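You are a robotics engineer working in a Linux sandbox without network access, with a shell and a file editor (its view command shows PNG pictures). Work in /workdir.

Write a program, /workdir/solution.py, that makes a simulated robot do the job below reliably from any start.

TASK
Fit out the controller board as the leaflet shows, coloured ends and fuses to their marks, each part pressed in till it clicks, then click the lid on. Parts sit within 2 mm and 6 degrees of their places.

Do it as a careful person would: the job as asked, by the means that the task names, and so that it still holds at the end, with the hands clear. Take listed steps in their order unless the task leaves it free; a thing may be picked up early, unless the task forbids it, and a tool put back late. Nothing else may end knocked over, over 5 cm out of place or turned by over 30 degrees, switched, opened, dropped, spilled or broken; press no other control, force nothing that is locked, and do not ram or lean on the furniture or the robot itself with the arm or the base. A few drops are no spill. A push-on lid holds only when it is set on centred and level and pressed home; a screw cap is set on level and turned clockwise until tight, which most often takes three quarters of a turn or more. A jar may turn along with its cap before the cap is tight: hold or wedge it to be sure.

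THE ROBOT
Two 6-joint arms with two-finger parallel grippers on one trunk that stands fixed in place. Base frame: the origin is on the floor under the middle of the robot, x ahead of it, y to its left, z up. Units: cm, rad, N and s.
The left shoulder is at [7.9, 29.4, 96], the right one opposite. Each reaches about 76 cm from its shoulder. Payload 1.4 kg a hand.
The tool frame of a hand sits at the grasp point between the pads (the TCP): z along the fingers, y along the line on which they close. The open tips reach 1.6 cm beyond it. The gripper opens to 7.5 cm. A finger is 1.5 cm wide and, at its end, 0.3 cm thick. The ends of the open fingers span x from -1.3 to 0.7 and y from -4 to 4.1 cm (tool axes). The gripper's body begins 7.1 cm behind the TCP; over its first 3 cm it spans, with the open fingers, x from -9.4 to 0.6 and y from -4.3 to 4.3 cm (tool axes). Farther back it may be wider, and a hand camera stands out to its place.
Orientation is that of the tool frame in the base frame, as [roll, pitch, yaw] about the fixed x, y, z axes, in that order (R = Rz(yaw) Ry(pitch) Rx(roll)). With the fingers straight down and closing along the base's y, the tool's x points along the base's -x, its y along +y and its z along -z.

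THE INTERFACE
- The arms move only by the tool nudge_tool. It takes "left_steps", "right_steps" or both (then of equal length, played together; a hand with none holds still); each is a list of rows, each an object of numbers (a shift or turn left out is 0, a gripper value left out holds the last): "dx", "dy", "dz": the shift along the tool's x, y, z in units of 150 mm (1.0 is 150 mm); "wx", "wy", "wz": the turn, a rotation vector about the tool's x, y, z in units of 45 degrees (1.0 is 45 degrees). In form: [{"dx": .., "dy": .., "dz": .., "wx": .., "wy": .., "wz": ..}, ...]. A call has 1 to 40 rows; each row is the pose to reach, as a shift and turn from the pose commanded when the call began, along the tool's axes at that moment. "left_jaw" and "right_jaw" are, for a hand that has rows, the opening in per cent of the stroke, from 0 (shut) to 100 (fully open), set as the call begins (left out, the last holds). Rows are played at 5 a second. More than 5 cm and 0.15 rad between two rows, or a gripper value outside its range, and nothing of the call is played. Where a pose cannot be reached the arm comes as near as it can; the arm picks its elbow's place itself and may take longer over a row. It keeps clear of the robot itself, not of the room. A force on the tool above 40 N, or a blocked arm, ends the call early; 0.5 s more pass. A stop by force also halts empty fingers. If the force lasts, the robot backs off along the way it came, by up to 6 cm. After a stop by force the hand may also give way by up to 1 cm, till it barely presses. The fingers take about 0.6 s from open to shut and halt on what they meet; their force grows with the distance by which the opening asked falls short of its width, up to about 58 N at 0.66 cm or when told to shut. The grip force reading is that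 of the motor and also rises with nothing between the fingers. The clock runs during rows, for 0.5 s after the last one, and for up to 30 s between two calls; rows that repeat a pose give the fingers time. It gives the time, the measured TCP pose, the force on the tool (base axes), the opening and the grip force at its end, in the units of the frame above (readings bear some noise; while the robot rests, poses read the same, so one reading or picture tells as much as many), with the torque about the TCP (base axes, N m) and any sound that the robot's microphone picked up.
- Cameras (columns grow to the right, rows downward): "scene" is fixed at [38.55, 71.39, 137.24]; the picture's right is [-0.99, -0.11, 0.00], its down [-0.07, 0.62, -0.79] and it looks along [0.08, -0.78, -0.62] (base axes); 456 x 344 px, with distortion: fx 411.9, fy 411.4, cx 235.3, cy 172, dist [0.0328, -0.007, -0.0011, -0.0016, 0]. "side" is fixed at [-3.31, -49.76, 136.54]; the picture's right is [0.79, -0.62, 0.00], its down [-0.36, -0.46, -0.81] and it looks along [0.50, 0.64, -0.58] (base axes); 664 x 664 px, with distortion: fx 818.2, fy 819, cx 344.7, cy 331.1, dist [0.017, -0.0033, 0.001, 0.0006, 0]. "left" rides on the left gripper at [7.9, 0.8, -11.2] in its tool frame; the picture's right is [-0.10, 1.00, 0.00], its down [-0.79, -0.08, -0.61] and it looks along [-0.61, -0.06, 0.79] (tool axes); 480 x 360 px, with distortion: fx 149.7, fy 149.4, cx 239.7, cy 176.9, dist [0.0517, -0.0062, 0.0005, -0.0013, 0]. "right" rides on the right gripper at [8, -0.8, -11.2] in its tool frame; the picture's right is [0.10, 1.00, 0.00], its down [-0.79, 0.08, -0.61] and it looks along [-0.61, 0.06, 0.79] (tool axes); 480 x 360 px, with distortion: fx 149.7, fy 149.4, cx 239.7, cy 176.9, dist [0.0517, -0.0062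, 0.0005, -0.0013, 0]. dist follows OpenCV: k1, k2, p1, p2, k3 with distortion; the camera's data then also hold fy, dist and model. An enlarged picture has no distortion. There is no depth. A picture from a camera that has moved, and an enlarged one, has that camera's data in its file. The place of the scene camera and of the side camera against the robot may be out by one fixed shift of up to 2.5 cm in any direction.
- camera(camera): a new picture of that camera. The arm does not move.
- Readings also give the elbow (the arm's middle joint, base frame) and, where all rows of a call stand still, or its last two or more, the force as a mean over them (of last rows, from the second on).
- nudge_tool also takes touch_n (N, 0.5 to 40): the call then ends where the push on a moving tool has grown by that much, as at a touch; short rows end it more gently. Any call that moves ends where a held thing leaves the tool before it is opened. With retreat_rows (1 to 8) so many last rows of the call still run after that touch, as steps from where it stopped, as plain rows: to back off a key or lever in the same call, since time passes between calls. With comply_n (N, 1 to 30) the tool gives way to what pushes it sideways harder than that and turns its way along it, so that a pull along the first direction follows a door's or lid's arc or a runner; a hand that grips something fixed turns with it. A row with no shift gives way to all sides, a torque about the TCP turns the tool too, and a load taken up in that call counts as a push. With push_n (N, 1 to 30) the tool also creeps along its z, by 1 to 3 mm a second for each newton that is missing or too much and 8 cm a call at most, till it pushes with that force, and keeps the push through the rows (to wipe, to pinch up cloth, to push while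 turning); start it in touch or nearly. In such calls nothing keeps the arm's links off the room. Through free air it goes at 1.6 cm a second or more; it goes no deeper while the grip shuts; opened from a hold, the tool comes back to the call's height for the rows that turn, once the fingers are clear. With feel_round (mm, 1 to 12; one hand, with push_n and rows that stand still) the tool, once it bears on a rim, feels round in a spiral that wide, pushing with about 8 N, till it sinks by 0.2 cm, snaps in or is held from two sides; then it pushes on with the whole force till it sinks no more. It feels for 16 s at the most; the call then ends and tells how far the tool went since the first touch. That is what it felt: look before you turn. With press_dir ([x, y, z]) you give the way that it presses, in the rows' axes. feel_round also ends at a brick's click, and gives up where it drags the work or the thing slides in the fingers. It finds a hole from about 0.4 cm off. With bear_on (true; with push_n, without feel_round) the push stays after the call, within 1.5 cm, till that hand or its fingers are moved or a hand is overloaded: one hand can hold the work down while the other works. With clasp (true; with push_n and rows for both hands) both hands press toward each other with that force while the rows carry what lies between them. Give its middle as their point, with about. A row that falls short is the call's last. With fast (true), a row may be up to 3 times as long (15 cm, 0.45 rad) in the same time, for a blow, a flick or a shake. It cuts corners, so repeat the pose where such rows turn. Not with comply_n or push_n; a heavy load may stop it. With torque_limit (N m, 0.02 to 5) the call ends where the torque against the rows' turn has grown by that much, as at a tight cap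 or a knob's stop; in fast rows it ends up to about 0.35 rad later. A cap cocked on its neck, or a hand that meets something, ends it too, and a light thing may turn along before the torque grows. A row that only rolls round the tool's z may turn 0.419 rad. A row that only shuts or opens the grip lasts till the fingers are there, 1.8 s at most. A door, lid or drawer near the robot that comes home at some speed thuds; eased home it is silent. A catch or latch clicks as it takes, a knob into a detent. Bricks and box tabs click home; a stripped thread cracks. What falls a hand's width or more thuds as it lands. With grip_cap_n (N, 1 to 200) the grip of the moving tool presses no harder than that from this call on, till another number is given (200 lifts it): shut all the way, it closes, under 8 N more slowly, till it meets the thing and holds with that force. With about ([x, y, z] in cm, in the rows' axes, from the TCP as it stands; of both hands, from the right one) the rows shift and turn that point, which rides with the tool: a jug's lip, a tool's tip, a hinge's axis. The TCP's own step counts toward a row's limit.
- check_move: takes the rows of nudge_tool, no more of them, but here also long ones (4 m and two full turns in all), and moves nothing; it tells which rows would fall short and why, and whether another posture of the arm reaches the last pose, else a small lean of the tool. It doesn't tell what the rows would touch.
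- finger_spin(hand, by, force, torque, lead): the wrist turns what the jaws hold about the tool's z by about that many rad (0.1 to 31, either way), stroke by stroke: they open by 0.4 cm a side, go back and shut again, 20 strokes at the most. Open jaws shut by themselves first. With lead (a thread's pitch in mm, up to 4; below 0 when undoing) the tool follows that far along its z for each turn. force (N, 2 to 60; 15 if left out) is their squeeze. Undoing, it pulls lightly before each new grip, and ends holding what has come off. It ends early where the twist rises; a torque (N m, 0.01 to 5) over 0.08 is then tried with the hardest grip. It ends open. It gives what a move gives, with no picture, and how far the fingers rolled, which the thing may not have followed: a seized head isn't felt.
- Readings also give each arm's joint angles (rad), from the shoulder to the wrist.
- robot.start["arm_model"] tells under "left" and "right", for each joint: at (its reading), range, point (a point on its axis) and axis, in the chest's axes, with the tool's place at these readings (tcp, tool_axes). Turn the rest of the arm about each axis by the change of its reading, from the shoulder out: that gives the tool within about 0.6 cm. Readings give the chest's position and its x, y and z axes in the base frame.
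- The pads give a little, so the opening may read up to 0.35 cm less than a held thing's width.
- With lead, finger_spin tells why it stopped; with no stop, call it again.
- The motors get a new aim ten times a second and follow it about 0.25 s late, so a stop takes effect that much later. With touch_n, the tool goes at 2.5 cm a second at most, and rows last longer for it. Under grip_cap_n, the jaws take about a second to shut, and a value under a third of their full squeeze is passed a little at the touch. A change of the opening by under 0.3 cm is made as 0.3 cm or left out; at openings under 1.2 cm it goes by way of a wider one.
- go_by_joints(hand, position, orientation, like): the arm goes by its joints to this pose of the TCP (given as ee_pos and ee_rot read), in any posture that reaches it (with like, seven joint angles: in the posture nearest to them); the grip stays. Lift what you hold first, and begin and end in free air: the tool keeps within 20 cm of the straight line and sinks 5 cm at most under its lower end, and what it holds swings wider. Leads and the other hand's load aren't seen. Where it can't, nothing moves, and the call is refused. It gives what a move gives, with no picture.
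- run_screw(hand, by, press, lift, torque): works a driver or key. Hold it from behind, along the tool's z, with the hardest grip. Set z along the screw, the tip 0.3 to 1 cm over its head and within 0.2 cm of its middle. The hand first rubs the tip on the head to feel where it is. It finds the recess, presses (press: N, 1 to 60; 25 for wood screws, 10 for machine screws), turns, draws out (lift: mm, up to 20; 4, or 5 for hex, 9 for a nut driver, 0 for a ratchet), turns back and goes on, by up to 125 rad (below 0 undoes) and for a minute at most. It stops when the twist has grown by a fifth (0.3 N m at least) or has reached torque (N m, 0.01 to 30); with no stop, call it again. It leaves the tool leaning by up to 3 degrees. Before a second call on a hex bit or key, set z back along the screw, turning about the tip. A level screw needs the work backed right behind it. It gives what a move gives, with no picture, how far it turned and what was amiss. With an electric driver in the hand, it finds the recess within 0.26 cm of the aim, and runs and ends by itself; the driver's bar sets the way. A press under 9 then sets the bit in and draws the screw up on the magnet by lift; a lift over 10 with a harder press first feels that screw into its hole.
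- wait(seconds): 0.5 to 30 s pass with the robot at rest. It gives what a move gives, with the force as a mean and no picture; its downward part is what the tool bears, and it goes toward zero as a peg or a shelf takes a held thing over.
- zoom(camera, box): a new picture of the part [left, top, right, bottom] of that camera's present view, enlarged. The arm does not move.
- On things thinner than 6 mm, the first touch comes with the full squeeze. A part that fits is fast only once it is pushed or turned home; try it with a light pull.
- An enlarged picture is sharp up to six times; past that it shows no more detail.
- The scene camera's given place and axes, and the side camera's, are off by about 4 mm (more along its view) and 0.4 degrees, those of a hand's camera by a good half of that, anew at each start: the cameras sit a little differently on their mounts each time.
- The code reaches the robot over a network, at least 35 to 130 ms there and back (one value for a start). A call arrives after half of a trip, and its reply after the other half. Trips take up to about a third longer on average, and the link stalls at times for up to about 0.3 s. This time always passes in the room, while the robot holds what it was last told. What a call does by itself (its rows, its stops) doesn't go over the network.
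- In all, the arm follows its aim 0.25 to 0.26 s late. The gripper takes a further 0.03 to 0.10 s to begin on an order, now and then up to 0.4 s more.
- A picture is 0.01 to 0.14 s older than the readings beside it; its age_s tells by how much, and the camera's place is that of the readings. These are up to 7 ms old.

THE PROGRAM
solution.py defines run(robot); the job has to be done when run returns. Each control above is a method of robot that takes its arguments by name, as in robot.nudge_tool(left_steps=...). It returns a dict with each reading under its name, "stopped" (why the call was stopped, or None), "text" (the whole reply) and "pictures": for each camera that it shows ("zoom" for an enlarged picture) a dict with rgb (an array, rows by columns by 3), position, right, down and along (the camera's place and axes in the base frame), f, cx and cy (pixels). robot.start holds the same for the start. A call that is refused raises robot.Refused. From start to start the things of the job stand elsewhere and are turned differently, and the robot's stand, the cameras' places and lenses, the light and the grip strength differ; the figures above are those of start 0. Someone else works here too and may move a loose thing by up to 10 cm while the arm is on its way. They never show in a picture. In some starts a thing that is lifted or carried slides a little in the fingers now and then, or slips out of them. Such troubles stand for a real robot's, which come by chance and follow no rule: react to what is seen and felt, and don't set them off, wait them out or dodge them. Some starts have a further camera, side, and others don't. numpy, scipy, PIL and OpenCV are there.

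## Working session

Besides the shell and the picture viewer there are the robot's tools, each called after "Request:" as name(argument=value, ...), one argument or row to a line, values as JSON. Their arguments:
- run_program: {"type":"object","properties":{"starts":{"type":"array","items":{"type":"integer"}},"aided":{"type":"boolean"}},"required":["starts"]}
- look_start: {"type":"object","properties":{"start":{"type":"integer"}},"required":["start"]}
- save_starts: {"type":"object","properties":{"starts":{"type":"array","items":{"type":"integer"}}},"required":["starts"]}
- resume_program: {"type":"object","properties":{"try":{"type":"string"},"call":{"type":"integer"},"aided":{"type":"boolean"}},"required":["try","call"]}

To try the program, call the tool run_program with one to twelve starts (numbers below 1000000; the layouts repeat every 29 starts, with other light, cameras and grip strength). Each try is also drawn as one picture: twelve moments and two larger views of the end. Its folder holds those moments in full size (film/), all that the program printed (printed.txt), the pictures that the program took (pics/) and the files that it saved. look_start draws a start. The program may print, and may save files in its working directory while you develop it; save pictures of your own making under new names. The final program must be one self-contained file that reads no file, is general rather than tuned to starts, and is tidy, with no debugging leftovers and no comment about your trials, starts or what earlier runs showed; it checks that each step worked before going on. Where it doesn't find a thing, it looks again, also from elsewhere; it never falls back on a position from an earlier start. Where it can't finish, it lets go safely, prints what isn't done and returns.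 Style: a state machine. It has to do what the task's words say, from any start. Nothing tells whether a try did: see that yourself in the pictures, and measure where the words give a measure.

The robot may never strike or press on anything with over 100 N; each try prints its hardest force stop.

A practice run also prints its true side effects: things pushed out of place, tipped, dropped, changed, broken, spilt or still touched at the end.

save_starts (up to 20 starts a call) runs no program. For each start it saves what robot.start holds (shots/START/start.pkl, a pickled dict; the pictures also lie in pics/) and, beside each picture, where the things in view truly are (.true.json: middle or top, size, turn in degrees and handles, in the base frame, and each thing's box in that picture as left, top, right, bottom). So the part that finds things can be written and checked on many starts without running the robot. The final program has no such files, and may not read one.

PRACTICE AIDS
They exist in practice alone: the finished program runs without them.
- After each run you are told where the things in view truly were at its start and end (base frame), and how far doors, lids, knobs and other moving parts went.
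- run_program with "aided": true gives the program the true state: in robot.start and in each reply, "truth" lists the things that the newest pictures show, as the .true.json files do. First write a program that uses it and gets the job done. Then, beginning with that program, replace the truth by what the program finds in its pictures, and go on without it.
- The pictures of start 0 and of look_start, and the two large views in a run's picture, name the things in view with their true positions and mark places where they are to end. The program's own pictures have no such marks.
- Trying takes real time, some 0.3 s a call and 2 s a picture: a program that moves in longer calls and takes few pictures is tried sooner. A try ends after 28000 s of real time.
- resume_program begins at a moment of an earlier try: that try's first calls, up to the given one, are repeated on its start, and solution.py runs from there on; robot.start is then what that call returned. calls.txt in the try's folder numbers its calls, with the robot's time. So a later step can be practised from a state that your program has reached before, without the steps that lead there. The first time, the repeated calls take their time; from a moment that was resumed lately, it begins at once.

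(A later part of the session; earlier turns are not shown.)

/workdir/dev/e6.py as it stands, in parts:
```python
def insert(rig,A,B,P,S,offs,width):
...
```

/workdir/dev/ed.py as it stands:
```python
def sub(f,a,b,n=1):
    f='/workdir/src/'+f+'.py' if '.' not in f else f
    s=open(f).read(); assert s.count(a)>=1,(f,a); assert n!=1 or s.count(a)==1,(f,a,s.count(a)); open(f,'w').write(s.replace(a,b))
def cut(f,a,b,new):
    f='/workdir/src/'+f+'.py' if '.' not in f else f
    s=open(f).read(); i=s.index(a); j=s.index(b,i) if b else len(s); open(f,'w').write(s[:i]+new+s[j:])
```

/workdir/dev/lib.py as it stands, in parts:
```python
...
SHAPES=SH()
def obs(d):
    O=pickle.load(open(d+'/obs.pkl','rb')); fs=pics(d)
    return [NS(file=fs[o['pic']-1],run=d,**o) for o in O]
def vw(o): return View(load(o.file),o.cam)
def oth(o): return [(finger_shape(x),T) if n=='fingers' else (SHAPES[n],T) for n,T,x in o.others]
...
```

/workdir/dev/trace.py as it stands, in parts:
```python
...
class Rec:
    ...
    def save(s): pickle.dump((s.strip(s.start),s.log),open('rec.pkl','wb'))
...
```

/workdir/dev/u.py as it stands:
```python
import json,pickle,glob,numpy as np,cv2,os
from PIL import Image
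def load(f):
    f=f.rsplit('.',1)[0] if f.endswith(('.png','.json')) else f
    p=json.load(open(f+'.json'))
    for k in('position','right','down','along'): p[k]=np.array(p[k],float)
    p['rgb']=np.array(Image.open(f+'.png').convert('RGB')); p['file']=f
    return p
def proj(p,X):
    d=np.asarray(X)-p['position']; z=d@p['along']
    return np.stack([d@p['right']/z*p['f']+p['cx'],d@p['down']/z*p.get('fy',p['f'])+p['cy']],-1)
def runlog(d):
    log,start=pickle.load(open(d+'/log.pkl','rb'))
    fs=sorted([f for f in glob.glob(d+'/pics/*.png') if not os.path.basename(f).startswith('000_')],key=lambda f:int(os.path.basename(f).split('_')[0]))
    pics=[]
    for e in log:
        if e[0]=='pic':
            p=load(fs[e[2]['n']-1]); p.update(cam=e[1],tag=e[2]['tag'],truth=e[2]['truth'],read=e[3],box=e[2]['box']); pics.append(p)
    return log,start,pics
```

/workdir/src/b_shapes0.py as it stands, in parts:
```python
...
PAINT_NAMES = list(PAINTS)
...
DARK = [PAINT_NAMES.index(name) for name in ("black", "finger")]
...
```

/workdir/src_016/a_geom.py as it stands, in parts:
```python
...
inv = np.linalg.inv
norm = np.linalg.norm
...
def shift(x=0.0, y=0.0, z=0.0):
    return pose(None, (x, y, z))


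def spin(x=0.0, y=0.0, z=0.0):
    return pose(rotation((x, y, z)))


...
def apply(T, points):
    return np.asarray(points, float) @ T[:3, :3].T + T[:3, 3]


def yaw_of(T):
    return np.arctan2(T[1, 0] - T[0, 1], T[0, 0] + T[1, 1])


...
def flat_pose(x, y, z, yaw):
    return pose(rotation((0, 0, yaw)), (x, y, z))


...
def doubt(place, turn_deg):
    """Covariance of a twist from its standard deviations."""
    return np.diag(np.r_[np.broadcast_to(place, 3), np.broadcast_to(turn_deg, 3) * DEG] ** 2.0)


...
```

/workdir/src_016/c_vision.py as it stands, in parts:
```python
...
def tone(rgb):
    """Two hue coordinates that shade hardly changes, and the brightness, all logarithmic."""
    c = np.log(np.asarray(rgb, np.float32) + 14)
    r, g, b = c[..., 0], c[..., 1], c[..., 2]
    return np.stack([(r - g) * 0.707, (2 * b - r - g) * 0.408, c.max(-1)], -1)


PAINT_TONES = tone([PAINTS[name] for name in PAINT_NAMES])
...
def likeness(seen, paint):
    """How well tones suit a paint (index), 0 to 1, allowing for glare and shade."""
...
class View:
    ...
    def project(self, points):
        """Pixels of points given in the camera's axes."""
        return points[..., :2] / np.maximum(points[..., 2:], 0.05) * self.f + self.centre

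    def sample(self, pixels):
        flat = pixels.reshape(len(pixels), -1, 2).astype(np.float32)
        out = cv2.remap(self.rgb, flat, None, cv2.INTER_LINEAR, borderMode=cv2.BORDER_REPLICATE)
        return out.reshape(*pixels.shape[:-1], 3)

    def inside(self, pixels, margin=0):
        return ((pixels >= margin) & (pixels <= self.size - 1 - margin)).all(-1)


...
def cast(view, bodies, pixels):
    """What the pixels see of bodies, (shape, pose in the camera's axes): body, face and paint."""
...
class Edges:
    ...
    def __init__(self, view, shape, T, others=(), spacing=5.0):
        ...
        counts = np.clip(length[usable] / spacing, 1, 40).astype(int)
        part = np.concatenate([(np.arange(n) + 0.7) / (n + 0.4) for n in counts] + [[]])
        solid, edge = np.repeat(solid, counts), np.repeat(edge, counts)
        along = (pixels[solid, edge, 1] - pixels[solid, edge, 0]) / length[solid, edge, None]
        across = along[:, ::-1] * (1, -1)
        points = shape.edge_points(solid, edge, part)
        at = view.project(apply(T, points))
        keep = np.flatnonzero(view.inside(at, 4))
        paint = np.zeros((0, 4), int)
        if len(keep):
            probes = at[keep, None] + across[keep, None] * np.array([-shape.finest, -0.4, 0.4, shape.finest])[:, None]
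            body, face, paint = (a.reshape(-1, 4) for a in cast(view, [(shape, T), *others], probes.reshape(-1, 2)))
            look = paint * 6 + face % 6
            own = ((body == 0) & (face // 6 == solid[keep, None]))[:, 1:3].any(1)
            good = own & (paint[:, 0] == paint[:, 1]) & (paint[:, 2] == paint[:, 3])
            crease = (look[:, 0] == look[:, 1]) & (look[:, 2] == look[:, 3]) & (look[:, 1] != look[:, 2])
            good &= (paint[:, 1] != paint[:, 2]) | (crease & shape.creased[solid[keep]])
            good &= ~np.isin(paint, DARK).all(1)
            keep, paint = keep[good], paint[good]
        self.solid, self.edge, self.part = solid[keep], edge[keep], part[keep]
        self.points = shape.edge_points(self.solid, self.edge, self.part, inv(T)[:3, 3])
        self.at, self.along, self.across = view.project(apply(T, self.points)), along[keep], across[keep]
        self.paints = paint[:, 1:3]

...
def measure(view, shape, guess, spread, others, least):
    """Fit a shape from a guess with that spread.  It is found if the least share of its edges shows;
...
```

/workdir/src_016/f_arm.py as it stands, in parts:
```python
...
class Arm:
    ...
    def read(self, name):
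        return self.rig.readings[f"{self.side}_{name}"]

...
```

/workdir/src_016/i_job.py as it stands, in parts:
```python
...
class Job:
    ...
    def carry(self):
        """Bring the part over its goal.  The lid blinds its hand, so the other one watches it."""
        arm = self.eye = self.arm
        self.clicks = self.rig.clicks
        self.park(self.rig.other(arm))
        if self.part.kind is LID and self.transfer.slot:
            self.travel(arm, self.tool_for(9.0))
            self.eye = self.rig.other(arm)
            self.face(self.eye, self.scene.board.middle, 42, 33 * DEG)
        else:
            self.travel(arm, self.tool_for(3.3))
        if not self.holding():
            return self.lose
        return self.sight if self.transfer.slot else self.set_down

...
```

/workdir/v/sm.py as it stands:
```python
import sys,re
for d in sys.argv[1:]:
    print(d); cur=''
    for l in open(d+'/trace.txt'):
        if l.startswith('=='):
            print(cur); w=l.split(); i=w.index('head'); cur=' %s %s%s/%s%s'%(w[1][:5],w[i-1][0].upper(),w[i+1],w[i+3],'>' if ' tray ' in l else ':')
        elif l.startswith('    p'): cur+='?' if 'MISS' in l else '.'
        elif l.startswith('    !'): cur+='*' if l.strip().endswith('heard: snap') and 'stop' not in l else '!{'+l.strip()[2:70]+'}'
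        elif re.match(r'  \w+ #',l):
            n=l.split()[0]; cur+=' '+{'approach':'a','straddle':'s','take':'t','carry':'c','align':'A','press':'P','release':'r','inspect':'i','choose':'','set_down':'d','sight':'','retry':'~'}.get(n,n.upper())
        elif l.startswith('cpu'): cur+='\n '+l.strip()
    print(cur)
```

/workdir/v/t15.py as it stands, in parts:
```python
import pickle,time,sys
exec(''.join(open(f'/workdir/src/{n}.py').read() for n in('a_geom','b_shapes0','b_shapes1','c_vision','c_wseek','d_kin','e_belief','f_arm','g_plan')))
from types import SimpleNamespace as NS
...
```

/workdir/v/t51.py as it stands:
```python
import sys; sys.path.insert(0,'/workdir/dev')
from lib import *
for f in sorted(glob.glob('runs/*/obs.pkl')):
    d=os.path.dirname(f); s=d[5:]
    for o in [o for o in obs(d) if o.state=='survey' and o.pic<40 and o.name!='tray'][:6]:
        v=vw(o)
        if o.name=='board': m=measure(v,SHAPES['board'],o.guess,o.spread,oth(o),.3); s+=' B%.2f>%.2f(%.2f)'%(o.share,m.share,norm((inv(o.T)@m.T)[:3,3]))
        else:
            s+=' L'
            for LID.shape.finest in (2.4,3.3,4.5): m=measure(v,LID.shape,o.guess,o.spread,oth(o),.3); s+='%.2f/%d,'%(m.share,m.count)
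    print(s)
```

View /workdir/v/a.png

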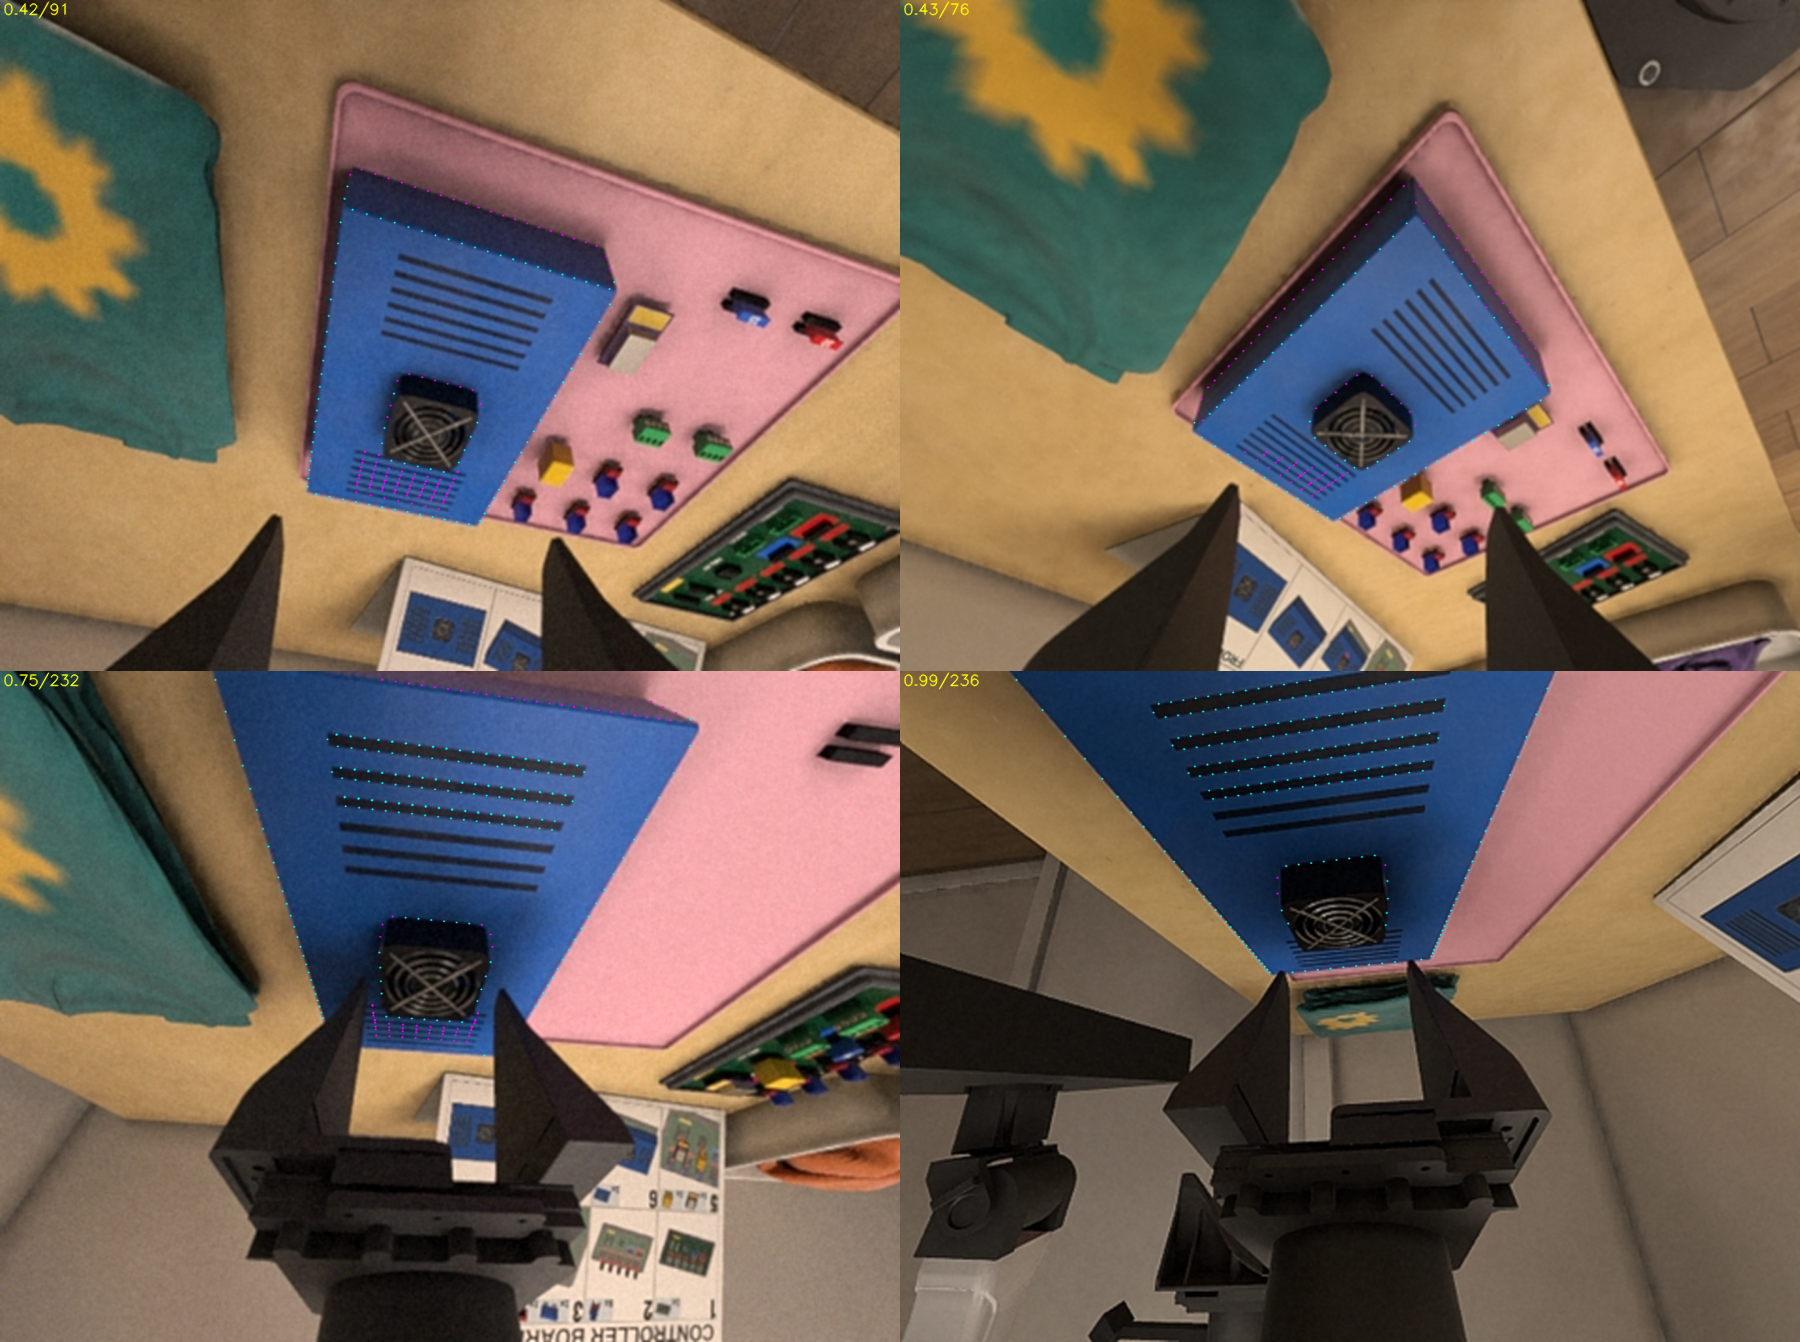

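```bash
cd /workdir && cat > /tmp/e.py <<'EOF'
exec(open('/workdir/dev/ed.py').read())
cut('c_vision','''        paint = np.zeros((0, 4), int)''','''            good &= ~np.isin(paint, DARK)''','''        paint = np.zeros((0, 2, 3), int)
        if len(keep):
            sides = np.outer((-1, 1), np.linspace(0.4, shape.finest, 3))
            probes = at[keep, None, None] + across[keep, None, None] * sides[..., None]
            body, face, paint = (a.reshape(-1, 2, 3) for a in cast(view, [(shape, T), *others], probes.reshape(-1, 2)))
            look = paint * 6 + face % 6
            own = ((body[..., 0] == 0) & (face[..., 0] // 6 == solid[keep, None])).any(1)
            good = own & (paint == paint[..., :1]).all((1, 2))
            crease = (look == look[..., :1]).all((1, 2)) & (look[:, 0, 0] != look[:, 1, 0])
            good &= (paint[:, 0, 0] != paint[:, 1, 0]) | (crease & shape.creased[solid[keep]])
''')
sub('c_vision','np.isin(paint, DARK).all(1)','np.isin(paint, DARK).all((1, 2))')
sub('c_vision','self.paints = paint[:, 1:3]','self.paints = paint[..., 0]')
EOF
python3 /tmp/e.py; python3 v/t51.py | cut -c1-150 | tail -7
cat > v/t53.py <<'EOF'
# refit held part and board at click pictures with weak priors: relative error
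import sys,re; sys.path.insert(0,'/workdir/dev')
from lib import *
S=collections.defaultdict(list)
for f in sorted(glob.glob('runs/*/obs.pkl')):
    for o in obs(os.path.dirname(f)):
        if o.state in('search','approach') and o.name not in('lid','board','tray') and o.found:
            m=measure(vw(o),SHAPES[o.name],o.guess,o.spread,oth(o),.3); S[o.state,o.name].append((o.share,m.share,o.count,m.count))
for k,v in sorted(S.items()): print(k,len(v),np.mean(v,0),np.min(v,0))
EOF
python3 v/t53.py
```

```text
015_start51 B0.92>0.79(0.15) B0.90>0.87(0.12) L0.88/284,0.77/103,0.75/95, L0.66/356,0.88/359,0.84/265, B0.73>0.84(0.22) B0.86>0.87(0.07)
015_start52 B0.89>0.77(0.11) B0.85>0.89(0.09) L0.83/275,0.81/140,0.75/94, L0.84/403,0.88/403,0.78/182, B0.82>0.82(0.26) B0.89>0.88(0.07)
015_start54 B0.07>0.04(3.84) B0.84>0.84(0.17) B0.78>0.84(0.11) L0.91/313,0.82/142,0.75/94, L0.65/380,0.82/362,0.80/316, B0.68>0.84(0.15)
016_start29 B0.89>0.78(0.14) B0.85>0.84(0.08) L0.73/227,0.75/97,0.73/90, L0.68/213,0.73/90,0.74/91, L0.56/151,0.58/71,0.56/74, L0.64/191,0.58/75,0.55/
016_start34 B0.95>0.81(0.12) B0.90>0.86(0.09) L0.90/345,0.88/316,0.74/108, L0.74/418,0.87/418,0.82/279, B0.75>0.94(0.23) B0.88>0.91(0.11)
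016_start39 B0.88>0.89(0.10) B0.86>0.90(0.07) L0.83/279,0.79/122,0.79/117, L0.88/296,0.80/138,0.73/90, L0.66/172,0.61/76,0.60/77, L0.71/224,0.55/76,0.
016_start40 B0.97>0.91(0.18) B0.94>0.91(0.12) L0.74/211,0.93/107,0.93/107, L0.89/374,0.89/374,0.82/180, L0.70/458,0.88/450,0.87/433, B0.70>0.84(0.22)
('approach', 'blue fuse+') 12 [  0.96   0.96 144.08 144.08] [  0.89   0.89 130.   130.  ]
('approach', 'motor driver') 100 [  0.84   0.84 164.81 164.77] [ 0.5  0.5 64.  64. ]
('approach', 'radio module') 15 [  0.8    0.8  242.07 242.07] [  0.69   0.69 198.   198.  ]
('approach', 'red fuse+') 12 [  0.95   0.95 144.   144.  ] [  0.9   0.9 124.  124. ]
('approach', 'relay') 19 [  0.93   0.93 109.05 109.05] [ 0.83  0.83 90.   90.  ]
('approach', 'terminal block') 32 [  0.95   0.95 155.25 155.25] [  0.88   0.88 134.   134.  ]
('search', 'blue fuse+') 12 [ 0.99  0.99 79.83 79.83] [ 0.94  0.94 60.   60.  ]
('search', 'motor driver') 60 [ 0.77  0.77 39.22 38.9 ] [ 0.59  0.58 29.   29.  ]
('search', 'radio module') 14 [  0.84   0.84 165.14 165.14] [  0.75   0.75 137.   137.  ]
('search', 'red fuse+') 12 [ 0.98  0.98 83.92 83.92] [ 0.92  0.92 60.   60.  ]
('search', 'relay') 12 [ 0.98  0.98 53.   52.92] [ 0.94  0.94 49.   49.  ]
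('search', 'terminal block') 26 [ 0.87  0.87 77.58 77.58] [ 0.76  0.76 52.   52.  ]
```

```bash
cd /workdir && for r in runs/016_*; do grep -B10 "^  forget" $r/trace.txt | cut -c1-120; done | head -60; python3 v/sm.py runs/016_start29 runs/016_start40 | cut -c1-150
```

```text
  straddle #429
    p195 termi 0.94/216 tool[-0.08 -0.12  1.40|-0.1  0.7  0.0] F[-0.  1.  2.] w2.60
    p196 termi 0.93/190 tool[ 0.16  0.02  0.66| 0.1  0.2 -0.1] F[-1.  1.  2.] w2.60
    p197 termi 0.91/188 tool[ 0.03  0.01  0.14| 0.0  0.3 -0.2] F[-3.  2.  2.] w2.60
    p198 termi 0.90/185 tool[-0.06  0.02 -0.28| 0.2  0.1 -0.1] F[ 6. -4. -1.] w2.60
    p199 termi 0.89/187 tool[-0.09  0.05 -0.21| 0.2  0.1  0.0] F[ 6. -4. -2.] w2.60
    p200 termi 0.90/193 tool[-0.15 -0.04 -0.23| 0.1  0.2  0.0] F[ 3. -2. -2.] w2.60
    p201 termi 0.92/209 tool[-0.22 -0.14 -0.23|-0.2  0.5  0.0] F[ 3. -2. -1.] w2.60
    p202 termi 0.87/170 tool[ 0.07  0.18  0.21| 0.2 -0.2  0.1] F[-3.  2. -0.] w2.60
    p203 termi 0.89/195 tool[-0.16 -0.08 -0.27|-0.1  0.1  0.1] F[ 4. -3. -0.] w2.60
  forget #448
runs/016_start29
 CALIBRATE.. SURVEY..????........ SEARCH........... 
 motor L0/30: a. s... t. c . A.. P....*. r i. 
 motor L0/25: a. s.... t. c . A..... P.. ~ . A...... P....*. r i. 
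 motor L90/30> a. s... t. c d. r i. 
 motor L0/15: a. s... t. c . A.. P....*. r i. 
 motor R90/35> a. s... t. c d. r i. 
 motor L90/10: a. s.... t. c . A...... P....*. r i. 
 motor L90/40> a. s.... t. c d. r i. 
 motor L90/10: a. s... t. c . A.. P....*. r i. 
 blue L180/10: a. s... t. c . A... P....*. r i. 
 red L180/10: a. s... t. c . A.. P....*. r i. 
 termi L0/15: a. s... t. c . A.. P. ~ . A.. P....*. r i. 
 termi L0/15: a. s......... FORGET SEARCH. 
 termi L0/20: a. s... t. c . A.. P....*. r i. 
 radio L0/30: a. s... t. c . A.... P....*. r i. 
 relay R-90/20> a. s... t. c d. r i. 
 relay L180/25: a. s... t. c . A...... P......*. r i. 
 lid R0/15> a. s... t. c d. r i. 
 lid L180/25: a. s..... t. c ? A....... P.... ~ ? A....... P.... ~ ? A....... P.... ~ ? A....... P.... ~ PUT_BACK  SURVEY..?? SEARCH  c ? A....... P..
 cpu 73.554355445 pics 371
runs/016_start40
 CALIBRATE.. SURVEY..?........ SEARCH........... 
 motor R180/15> a. s..... t. c d. r i. 
 motor L180/25: a. 
 motor R0/10> a. 
 motor L180/25: a. s... t. c . A... P....*. r i. 
 motor R90/20> a. s... t. c d. r i. 
 motor L90/20: a. s.... t. c . A.. P....*. r i. 
 motor R90/20> a. s... t. c d. r i. 
 motor L90/20: a. s... t. c . A.. P....*. r i. 
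 motor R90/25> a. s... t. c d. r i. 
 motor L90/20: a. s... t. c . A.. P. ~ . A.. P.... ~ . A.. P.... ~ . A.. P.... ~ PUT_BACK c d. r i. 
 motor L90/20: a. s... t. c . A.. P....*. r i. 
 motor R90/30> a. s... t. c d. r i. 
 motor L90/20: a. s... t. c . A.. P....*. r i. 
 red L180/20: a. s... t. c . A.. P. ~ . A... P.... ~ . A...... P.... ~ . A... P.... ~ . A.. P.... ~ . A.. P....*. r i. 
 blue L180/20: a. s... t. c . A.. P....*. r i. 
 termi L90/25: a. s.... t. c . A.. P...*. r i. 
 termi R180/10> a. s... t. c d. r i. 
 termi L180/20: a. s... t. c . A.. P...*. r i. 
 relay R-90/10> a. s... t. c d. r i. 
 relay L180/20: a. s... t. c . A.. P.....*. r i. 
 radio R90/10> a. s... t. c d. r i. 
 radio L90/20: a. s... t. c . A.. P....*. r i. 
 lid R0/10> a. s.... t. c d. r i. 
 lid L180/35: a. s.... t. c ? A....... P....*. r i.  FINISH
 cpu 77.82731537299999 pics 343
```

```bash
cd /workdir && awk '/^== /{n++} n>=1&&n<=4' runs/016_start40/trace.txt | cut -c1-130 | sed -n 14,36p; cat src/d_kin.py | sed -n 45,91p
```

```text
    p37 motor 0.84/104 off[ 0.01 -0.27  3.71|-0.6 -0.2 -0.1] held[-0.03 -0.00  0.13| 0.2  0.3  0.2] F[-0. -1.  2.] w1.92
  release #69
  inspect #71
    p38 motor 0.90/119 tool[-0.01  0.21  2.97| 0.2 -0.3 -0.6] F[ 1.  0. -3.] w2.85
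  choose #72
== motor driver left head 180 lean 25 cost 1.3 at [ 41.9 -11.   74.5] to slot [56.1  9.4]
  approach #72
    p39 motor 0.50/64 tool[ 2.15 -1.42  3.87| 2.2 -0.8 -179.3] F[-6.  7.  1.] w3.29
  choose #75
== motor driver right head 0 lean 10 cost 4.9 at [42.1 -9.5 74.7] to tray [ 42.  -11.2]
  approach #75
    p40 motor 0.96/127 tool[-0.66  1.14  3.81|-0.2 -0.5 179.3] F[-4. -3.  1.] w3.26
  choose #78
== motor driver left head 180 lean 25 cost 1.3 at [42.5 -8.6 74.6] to slot [56.   9.1]
  approach #78
    p41 motor 0.89/102 tool[-0.18 -0.18  3.90|-0.4  0.8  0.8] F[-6.  6.  1.] w3.29
  straddle #81
    p42 motor 0.91/122 tool[ 0.04  0.04  1.67|-0.1 -0.2 -0.1] F[-3.  4.  2.] w3.29
    p43 motor 0.84/118 tool[ 0.04  0.06  0.51|-0.0 -0.2 -0.0] F[-1.  2.  2.] w3.29
    p44 motor 0.84/118 tool[-0.05  0.06  0.12| 0.0 -0.2 -0.0] F[-1.  0.  2.] w3.29
  take #87
    p45 motor 0.84/103 held[-0.03 -0.01  0.03| 0.1  0.3 -0.0] F[ 0. -1. -3.] w1.92
  carry #90
        zero = np.zeros_like(heading)
        ahead = np.stack([np.cos(heading), np.sin(heading), zero], -1)
        side = np.stack([-np.sin(heading), np.cos(heading), zero], -1)
        pointing = (R[..., 2] * ahead).sum(-1) + 1j * R[..., 2, 2]
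        pitch = np.angle(pointing / self.pointing)
        goal = (norm(wrist[..., :2], axis=-1) + 1j * wrist[..., 2]
                - self.links[2] * np.exp(1j * pitch) - self.shoulder)
        upper, fore, far = abs(self.links[0]), abs(self.links[1]), abs(goal)
        rise = np.arccos(np.clip((upper ** 2 + far ** 2 - fore ** 2) / (2 * upper * far), -1, 1))
        elbow = upper * np.exp(1j * (np.angle(goal) + rise))
        first, second = np.angle(elbow / self.links[0]), np.angle((goal - elbow) / self.links[1])
        now, then = (side[..., None] * R).sum(-2), self.axes[1] @ self.tool[:3, :3]
        yaw = np.arcsin(np.clip(now[..., 2], -1, 1)) - np.arcsin(then[2])
        roll = np.arctan2(now[..., 0], now[..., 1]) - np.arctan2(then[0], then[1])
        yaw_sense = np.sign(np.cross(self.axes[4], self.tool[:3, 2]) @ self.axes[1])
        change = np.stack([wrap(heading - self.heading) * np.sign(self.axes[0, 2]), -first,
                           wrap(first - second), wrap(second - pitch), yaw * yaw_sense,
                           roll * np.sign(self.axes[5] @ self.tool[:3, 2])], -1)
        return self.at + change, upper + fore - far

    def joints(self, T):
        """The inverse for one pose, polished so that forward gives that pose back."""
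        q = self.inverse(T)[0]
        for _ in range(2):
            here, rates = self.forward(q)
            scale = np.array([1, 1, 1, 25, 25, 25])
            rates = rates * scale[:, None]
            q = q + np.linalg.solve(rates.T @ rates + 0.3 * np.eye(6), rates.T @ (scale * twist_of(inv(here) @ T)))
        return q

    def slack(self, T, offsets):
        """Room that poses leave to the arm's limits and to the trunk, in cm or tenths of a rad."""
        q, spare = self.inverse(T)
        to_ends = np.minimum(q - offsets - self.range[:, 0], self.range[:, 1] - q + offsets).min(-1)
        wrist = T[..., :3, :3] @ self.wrist + T[..., :3, 3] - self.base
        return np.min([spare, 10 * to_ends, np.maximum(wrist[..., 0] - 19.0, wrist[..., 2] - 9.0)], 0)

    def bent(self, T):
        """The pose, leant a little and then drawn in, as far as it takes to keep the elbow from straightening."""
        inward = (self.base - apply(T, self.wrist)) * (1, 1, 0)
        inward /= norm(inward)
        short = max(0.0, 0.6 - self.inverse(T)[1])
        lean = min(short, 1.3)
        tip = apply(T, (0, 0, 2.5))
        return shift(*tip + (short - lean) * inward) @ spin(*np.cross((0, 0, lean / norm(self.wrist)), inward)) @ shift(*-tip) @ T
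```

```bash
cd /workdir && cat > v/t54.py <<'EOF'
import sys,re; sys.path.insert(0,'/workdir/dev')
from lib import *
S=collections.defaultdict(list)
for f in sorted(glob.glob('runs/*/obs.pkl')):
    for o in obs(os.path.dirname(f)):
        if o.found and ((o.state=='approach' and o.name in('motor driver','radio module','terminal block')) or (o.state=='survey' and o.name=='board' and o.pic<8)):
            sh=SHAPES[o.name]; mid=(sh.low+sh.high)/2; v=vw(o); sp=doubt((.4,.4,.1),(.5,.5,3))
            a,m=[measure(v,sh,T,sp,oth(o),.3) for T in (o.T,o.T@shift(*mid)@spin(z=np.pi)@shift(*-mid))]; S[o.name].append((a.share,m.share,m.count/a.count))
for k,v in sorted(S.items()): v=np.array(v); print(k,len(v),np.sort(v[:,0])[:6],np.sort(v[:,1])[-6:],np.sort(v[:,2])[-6:])
EOF
python3 v/t54.py
```

```text
board 24 [0.76 0.77 0.79 0.79 0.81 0.83] [0.44 0.46 0.5  0.5  0.5  0.51] [0.52 0.53 0.53 0.55 0.55 0.57]
motor driver 100 [0.5  0.75 0.75 0.76 0.76 0.76] [0.61 0.62 0.63 0.63 0.68 0.88] [0.76 0.78 0.78 0.82 0.83 1.88]
radio module 15 [0.7  0.71 0.76 0.77 0.8  0.8 ] [0.41 0.42 0.45 0.46 0.46 0.5 ] [0.46 0.47 0.49 0.5  0.58 0.62]
terminal block 32 [0.88 0.9  0.9  0.9  0.91 0.92] [0.59 0.6  0.62 0.62 0.62 0.63] [0.64 0.65 0.69 0.7  0.71 0.74]
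```

```bash
cd /workdir && python3 v/sm.py runs/013_* runs/015_* runs/016_* | awk '/^runs/{r=$0;n=0;next} {n++} /a\? /{print r,n,$0}' | cut -c1-140
```

```text
runs/013_start6 5  motor L90/20: a? FORGET SEARCH. 
runs/013_start6 6  motor L90/20: a? FORGET SEARCH???. 
runs/013_start6 7  motor L90/20: a? FORGET SEARCH???. 
runs/013_start8 2  motor L90/25: a? FORGET SEARCH. 
runs/015_start30 2  motor L0/25: a? FORGET SEARCH. 
runs/015_start34 22  lid R-90/10> a? FORGET SURVEY...... SEARCH 
runs/015_start34 23  lid R-90/10> a? FORGET SURVEY...... SEARCH 
runs/015_start34 24  lid R-90/10> a? FORGET SURVEY...... SEARCH 
runs/015_start34 25  lid R-90/10> a? FORGET SURVEY...... SEARCH 
runs/015_start34 26  lid R-90/10> a? FORGET SURVEY...... SEARCH 
runs/015_start34 27  lid R-90/10> a? ABANDON FINISH
runs/015_start35 10  termi L90/15: a? FORGET SEARCH. 
runs/015_start51 16  radio L90/25: a? FORGET SEARCH. 
runs/015_start52 16  radio L0/10: a? FORGET SEARCH. 
```

```bash
cd /workdir && python3 - <<'EOF'
import glob
from PIL import Image,ImageDraw
W=Image.new('RGB',(1800,1020))
for r,d in enumerate(('015_start51','015_start52','015_start35')):
    fs=sorted(glob.glob('runs/%s/film/*.png'%d))
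    for c,i in enumerate((0,1,2,3)):
        im=Image.open(fs[i]).convert('RGB'); im=im.resize((450,340)); ImageDraw.Draw(im).text((2,2),fs[i][-22:],fill=(255,255,0)); W.paste(im,(450*c,340*r))
W.save('v/a.png')
EOF
```

```text
(no output)
```

View /workdir/v/a.png

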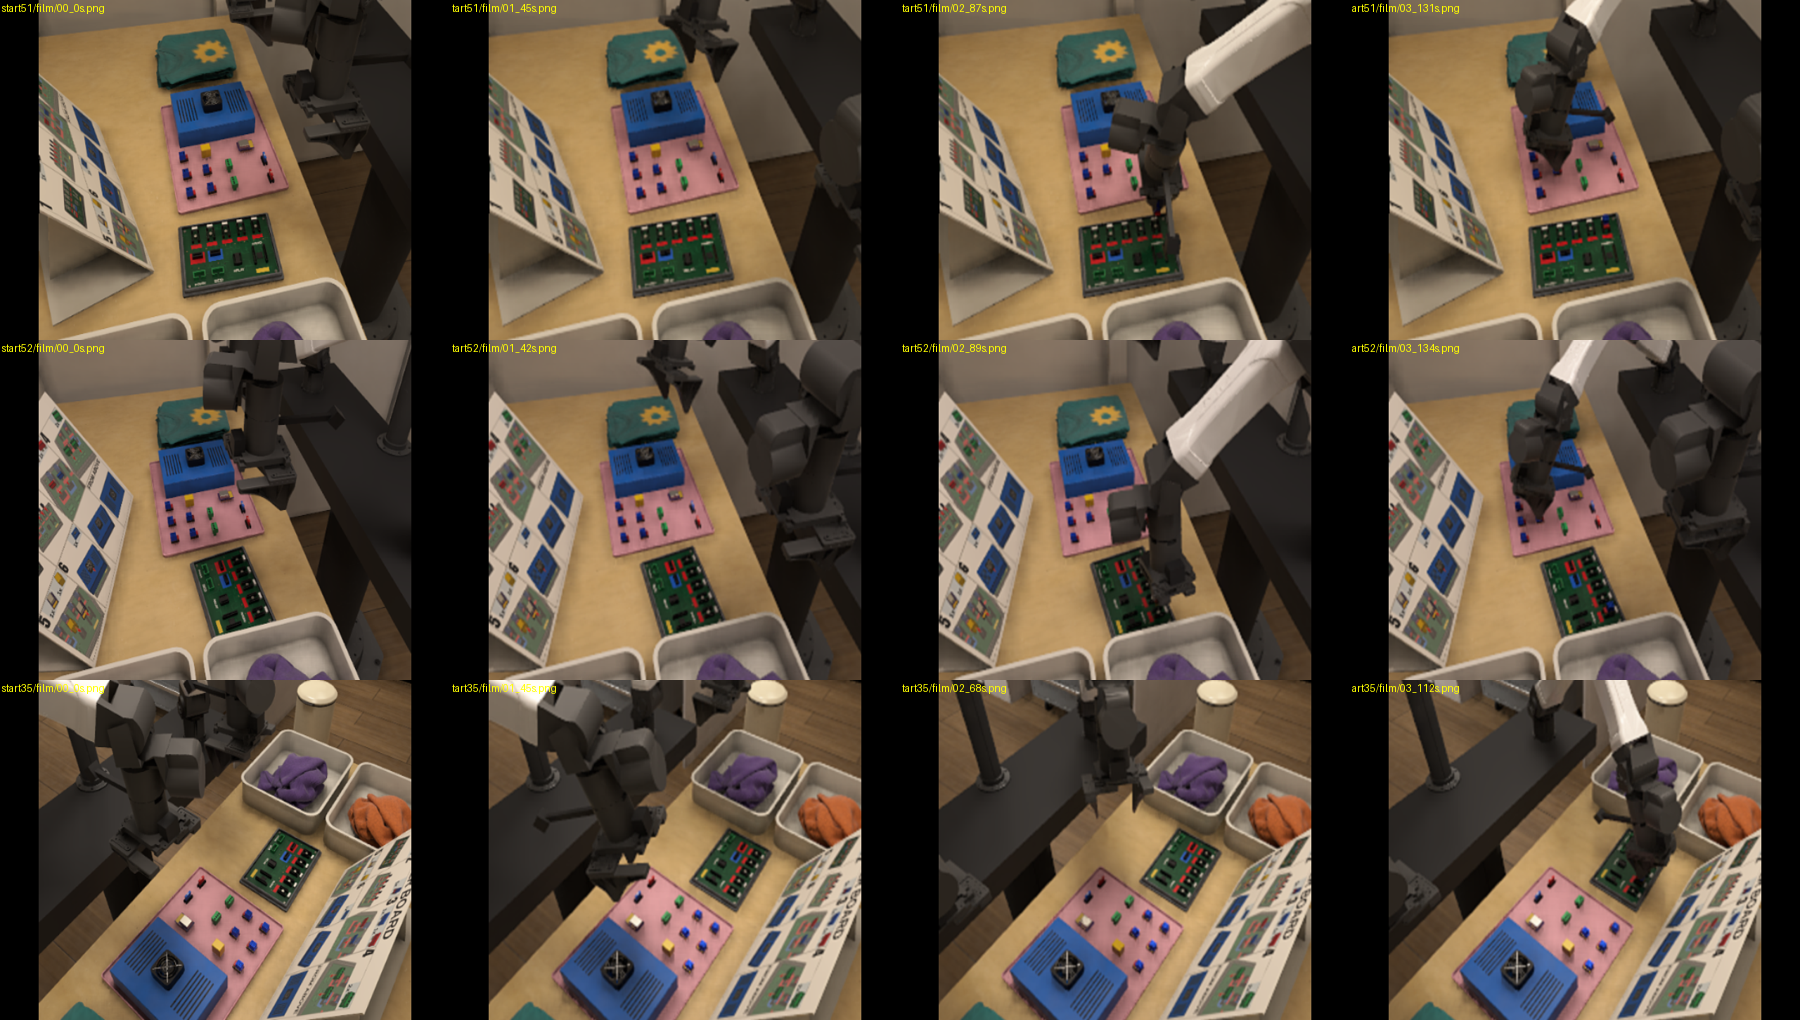

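```bash
cd /workdir && cat > v/t55.py <<'EOF'
import sys,re; sys.path.insert(0,'/workdir/dev')
from lib import *
R=[];PINK=PAINT_NAMES.index('pink')
for f in sorted(glob.glob('runs/*/obs.pkl')):
    for o in obs(os.path.dirname(f)):
        if o.state=='set_down':
            sh=SHAPES[o.name]; v=vw(o); tr=[x[1] for x in o.others if x[0]=='tray'][0]; L=inv(tr)@o.after
            G=tr@flat_pose(*L[:2,3],.4,yaw_of(L))
            P=np.stack(np.meshgrid(*[np.arange(sh.low[i]-.6,sh.high[i]+.6,.2) for i in (0,1)],0),-1).reshape(-1,3)
            px=v.project(apply(G,P)); px=px[v.inside(px)&(cast(v,oth(o)+[(sh,o.after)],px)[2]==PINK)]
            if not len(px): R.append((0,0,0,0)); continue
            t=tone(v.sample(px)); R.append((len(px)/len(P),(likeness(t,PINK)<.02).sum()*.04,(norm(t[:,:2]-PAINT_TONES[PINK,:2],axis=1)>.25).sum()*.04,o.name=='lid'))
R=np.array(R); print(len(R),np.sort(R[:,0])[::5],np.sort(R[:,1])[-12:],np.sort(R[:,2])[-12:],R[R[:,3]>0])
print({n:float(norm(t[:2]-PAINT_TONES[PINK,:2]).round(2)) for n,t in zip(PAINT_NAMES,PAINT_TONES)})
EOF
python3 v/t55.py
```

```text
66 [0.   0.04 0.24 0.33 0.36 0.4  0.44 0.45 0.48 0.51 0.55 0.66 0.77 0.95] [ 0.    0.    0.    0.    0.    0.    0.    0.    0.56  1.2   1.4  47.32] [0.   0.   0.   0.   0.   0.   0.   0.   0.   0.36 1.12 6.12] [[ 0.09  0.    0.    1.  ]
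 [ 0.04  1.2   1.12  1.  ]
 [ 0.02  0.    0.    1.  ]
 [ 0.08  0.    0.    1.  ]
 [ 0.04  0.    0.    1.  ]
 [ 0.95 47.32  6.12  1.  ]
 [ 0.03  0.56  0.36  1.  ]
 [ 0.02  0.    0.    1.  ]
 [ 0.08  0.    0.    1.  ]
 [ 0.    0.    0.    1.  ]
 [ 0.02  1.4   0.    1.  ]]
{'unknown': 0.25999999046325684, 'black': 0.20999999344348907, 'finger': 0.1899999976158142, 'grey': 0.23999999463558197, 'white': 0.20000000298023224, 'metal': 0.1899999976158142, 'red': 0.7699999809265137, 'blue': 1.059999942779541, 'fins': 1.0800000429153442, 'yellow': 0.7900000214576721, 'gold': 0.5, 'pins': 0.47999998927116394, 'laminate': 0.5899999737739563, 'green': 0.7799999713897705, 'purple': 0.41999998688697815, 'pink': 0.0, 'lid': 1.0, 'wood': 0.25, 'slate': 0.20000000298023224}
```

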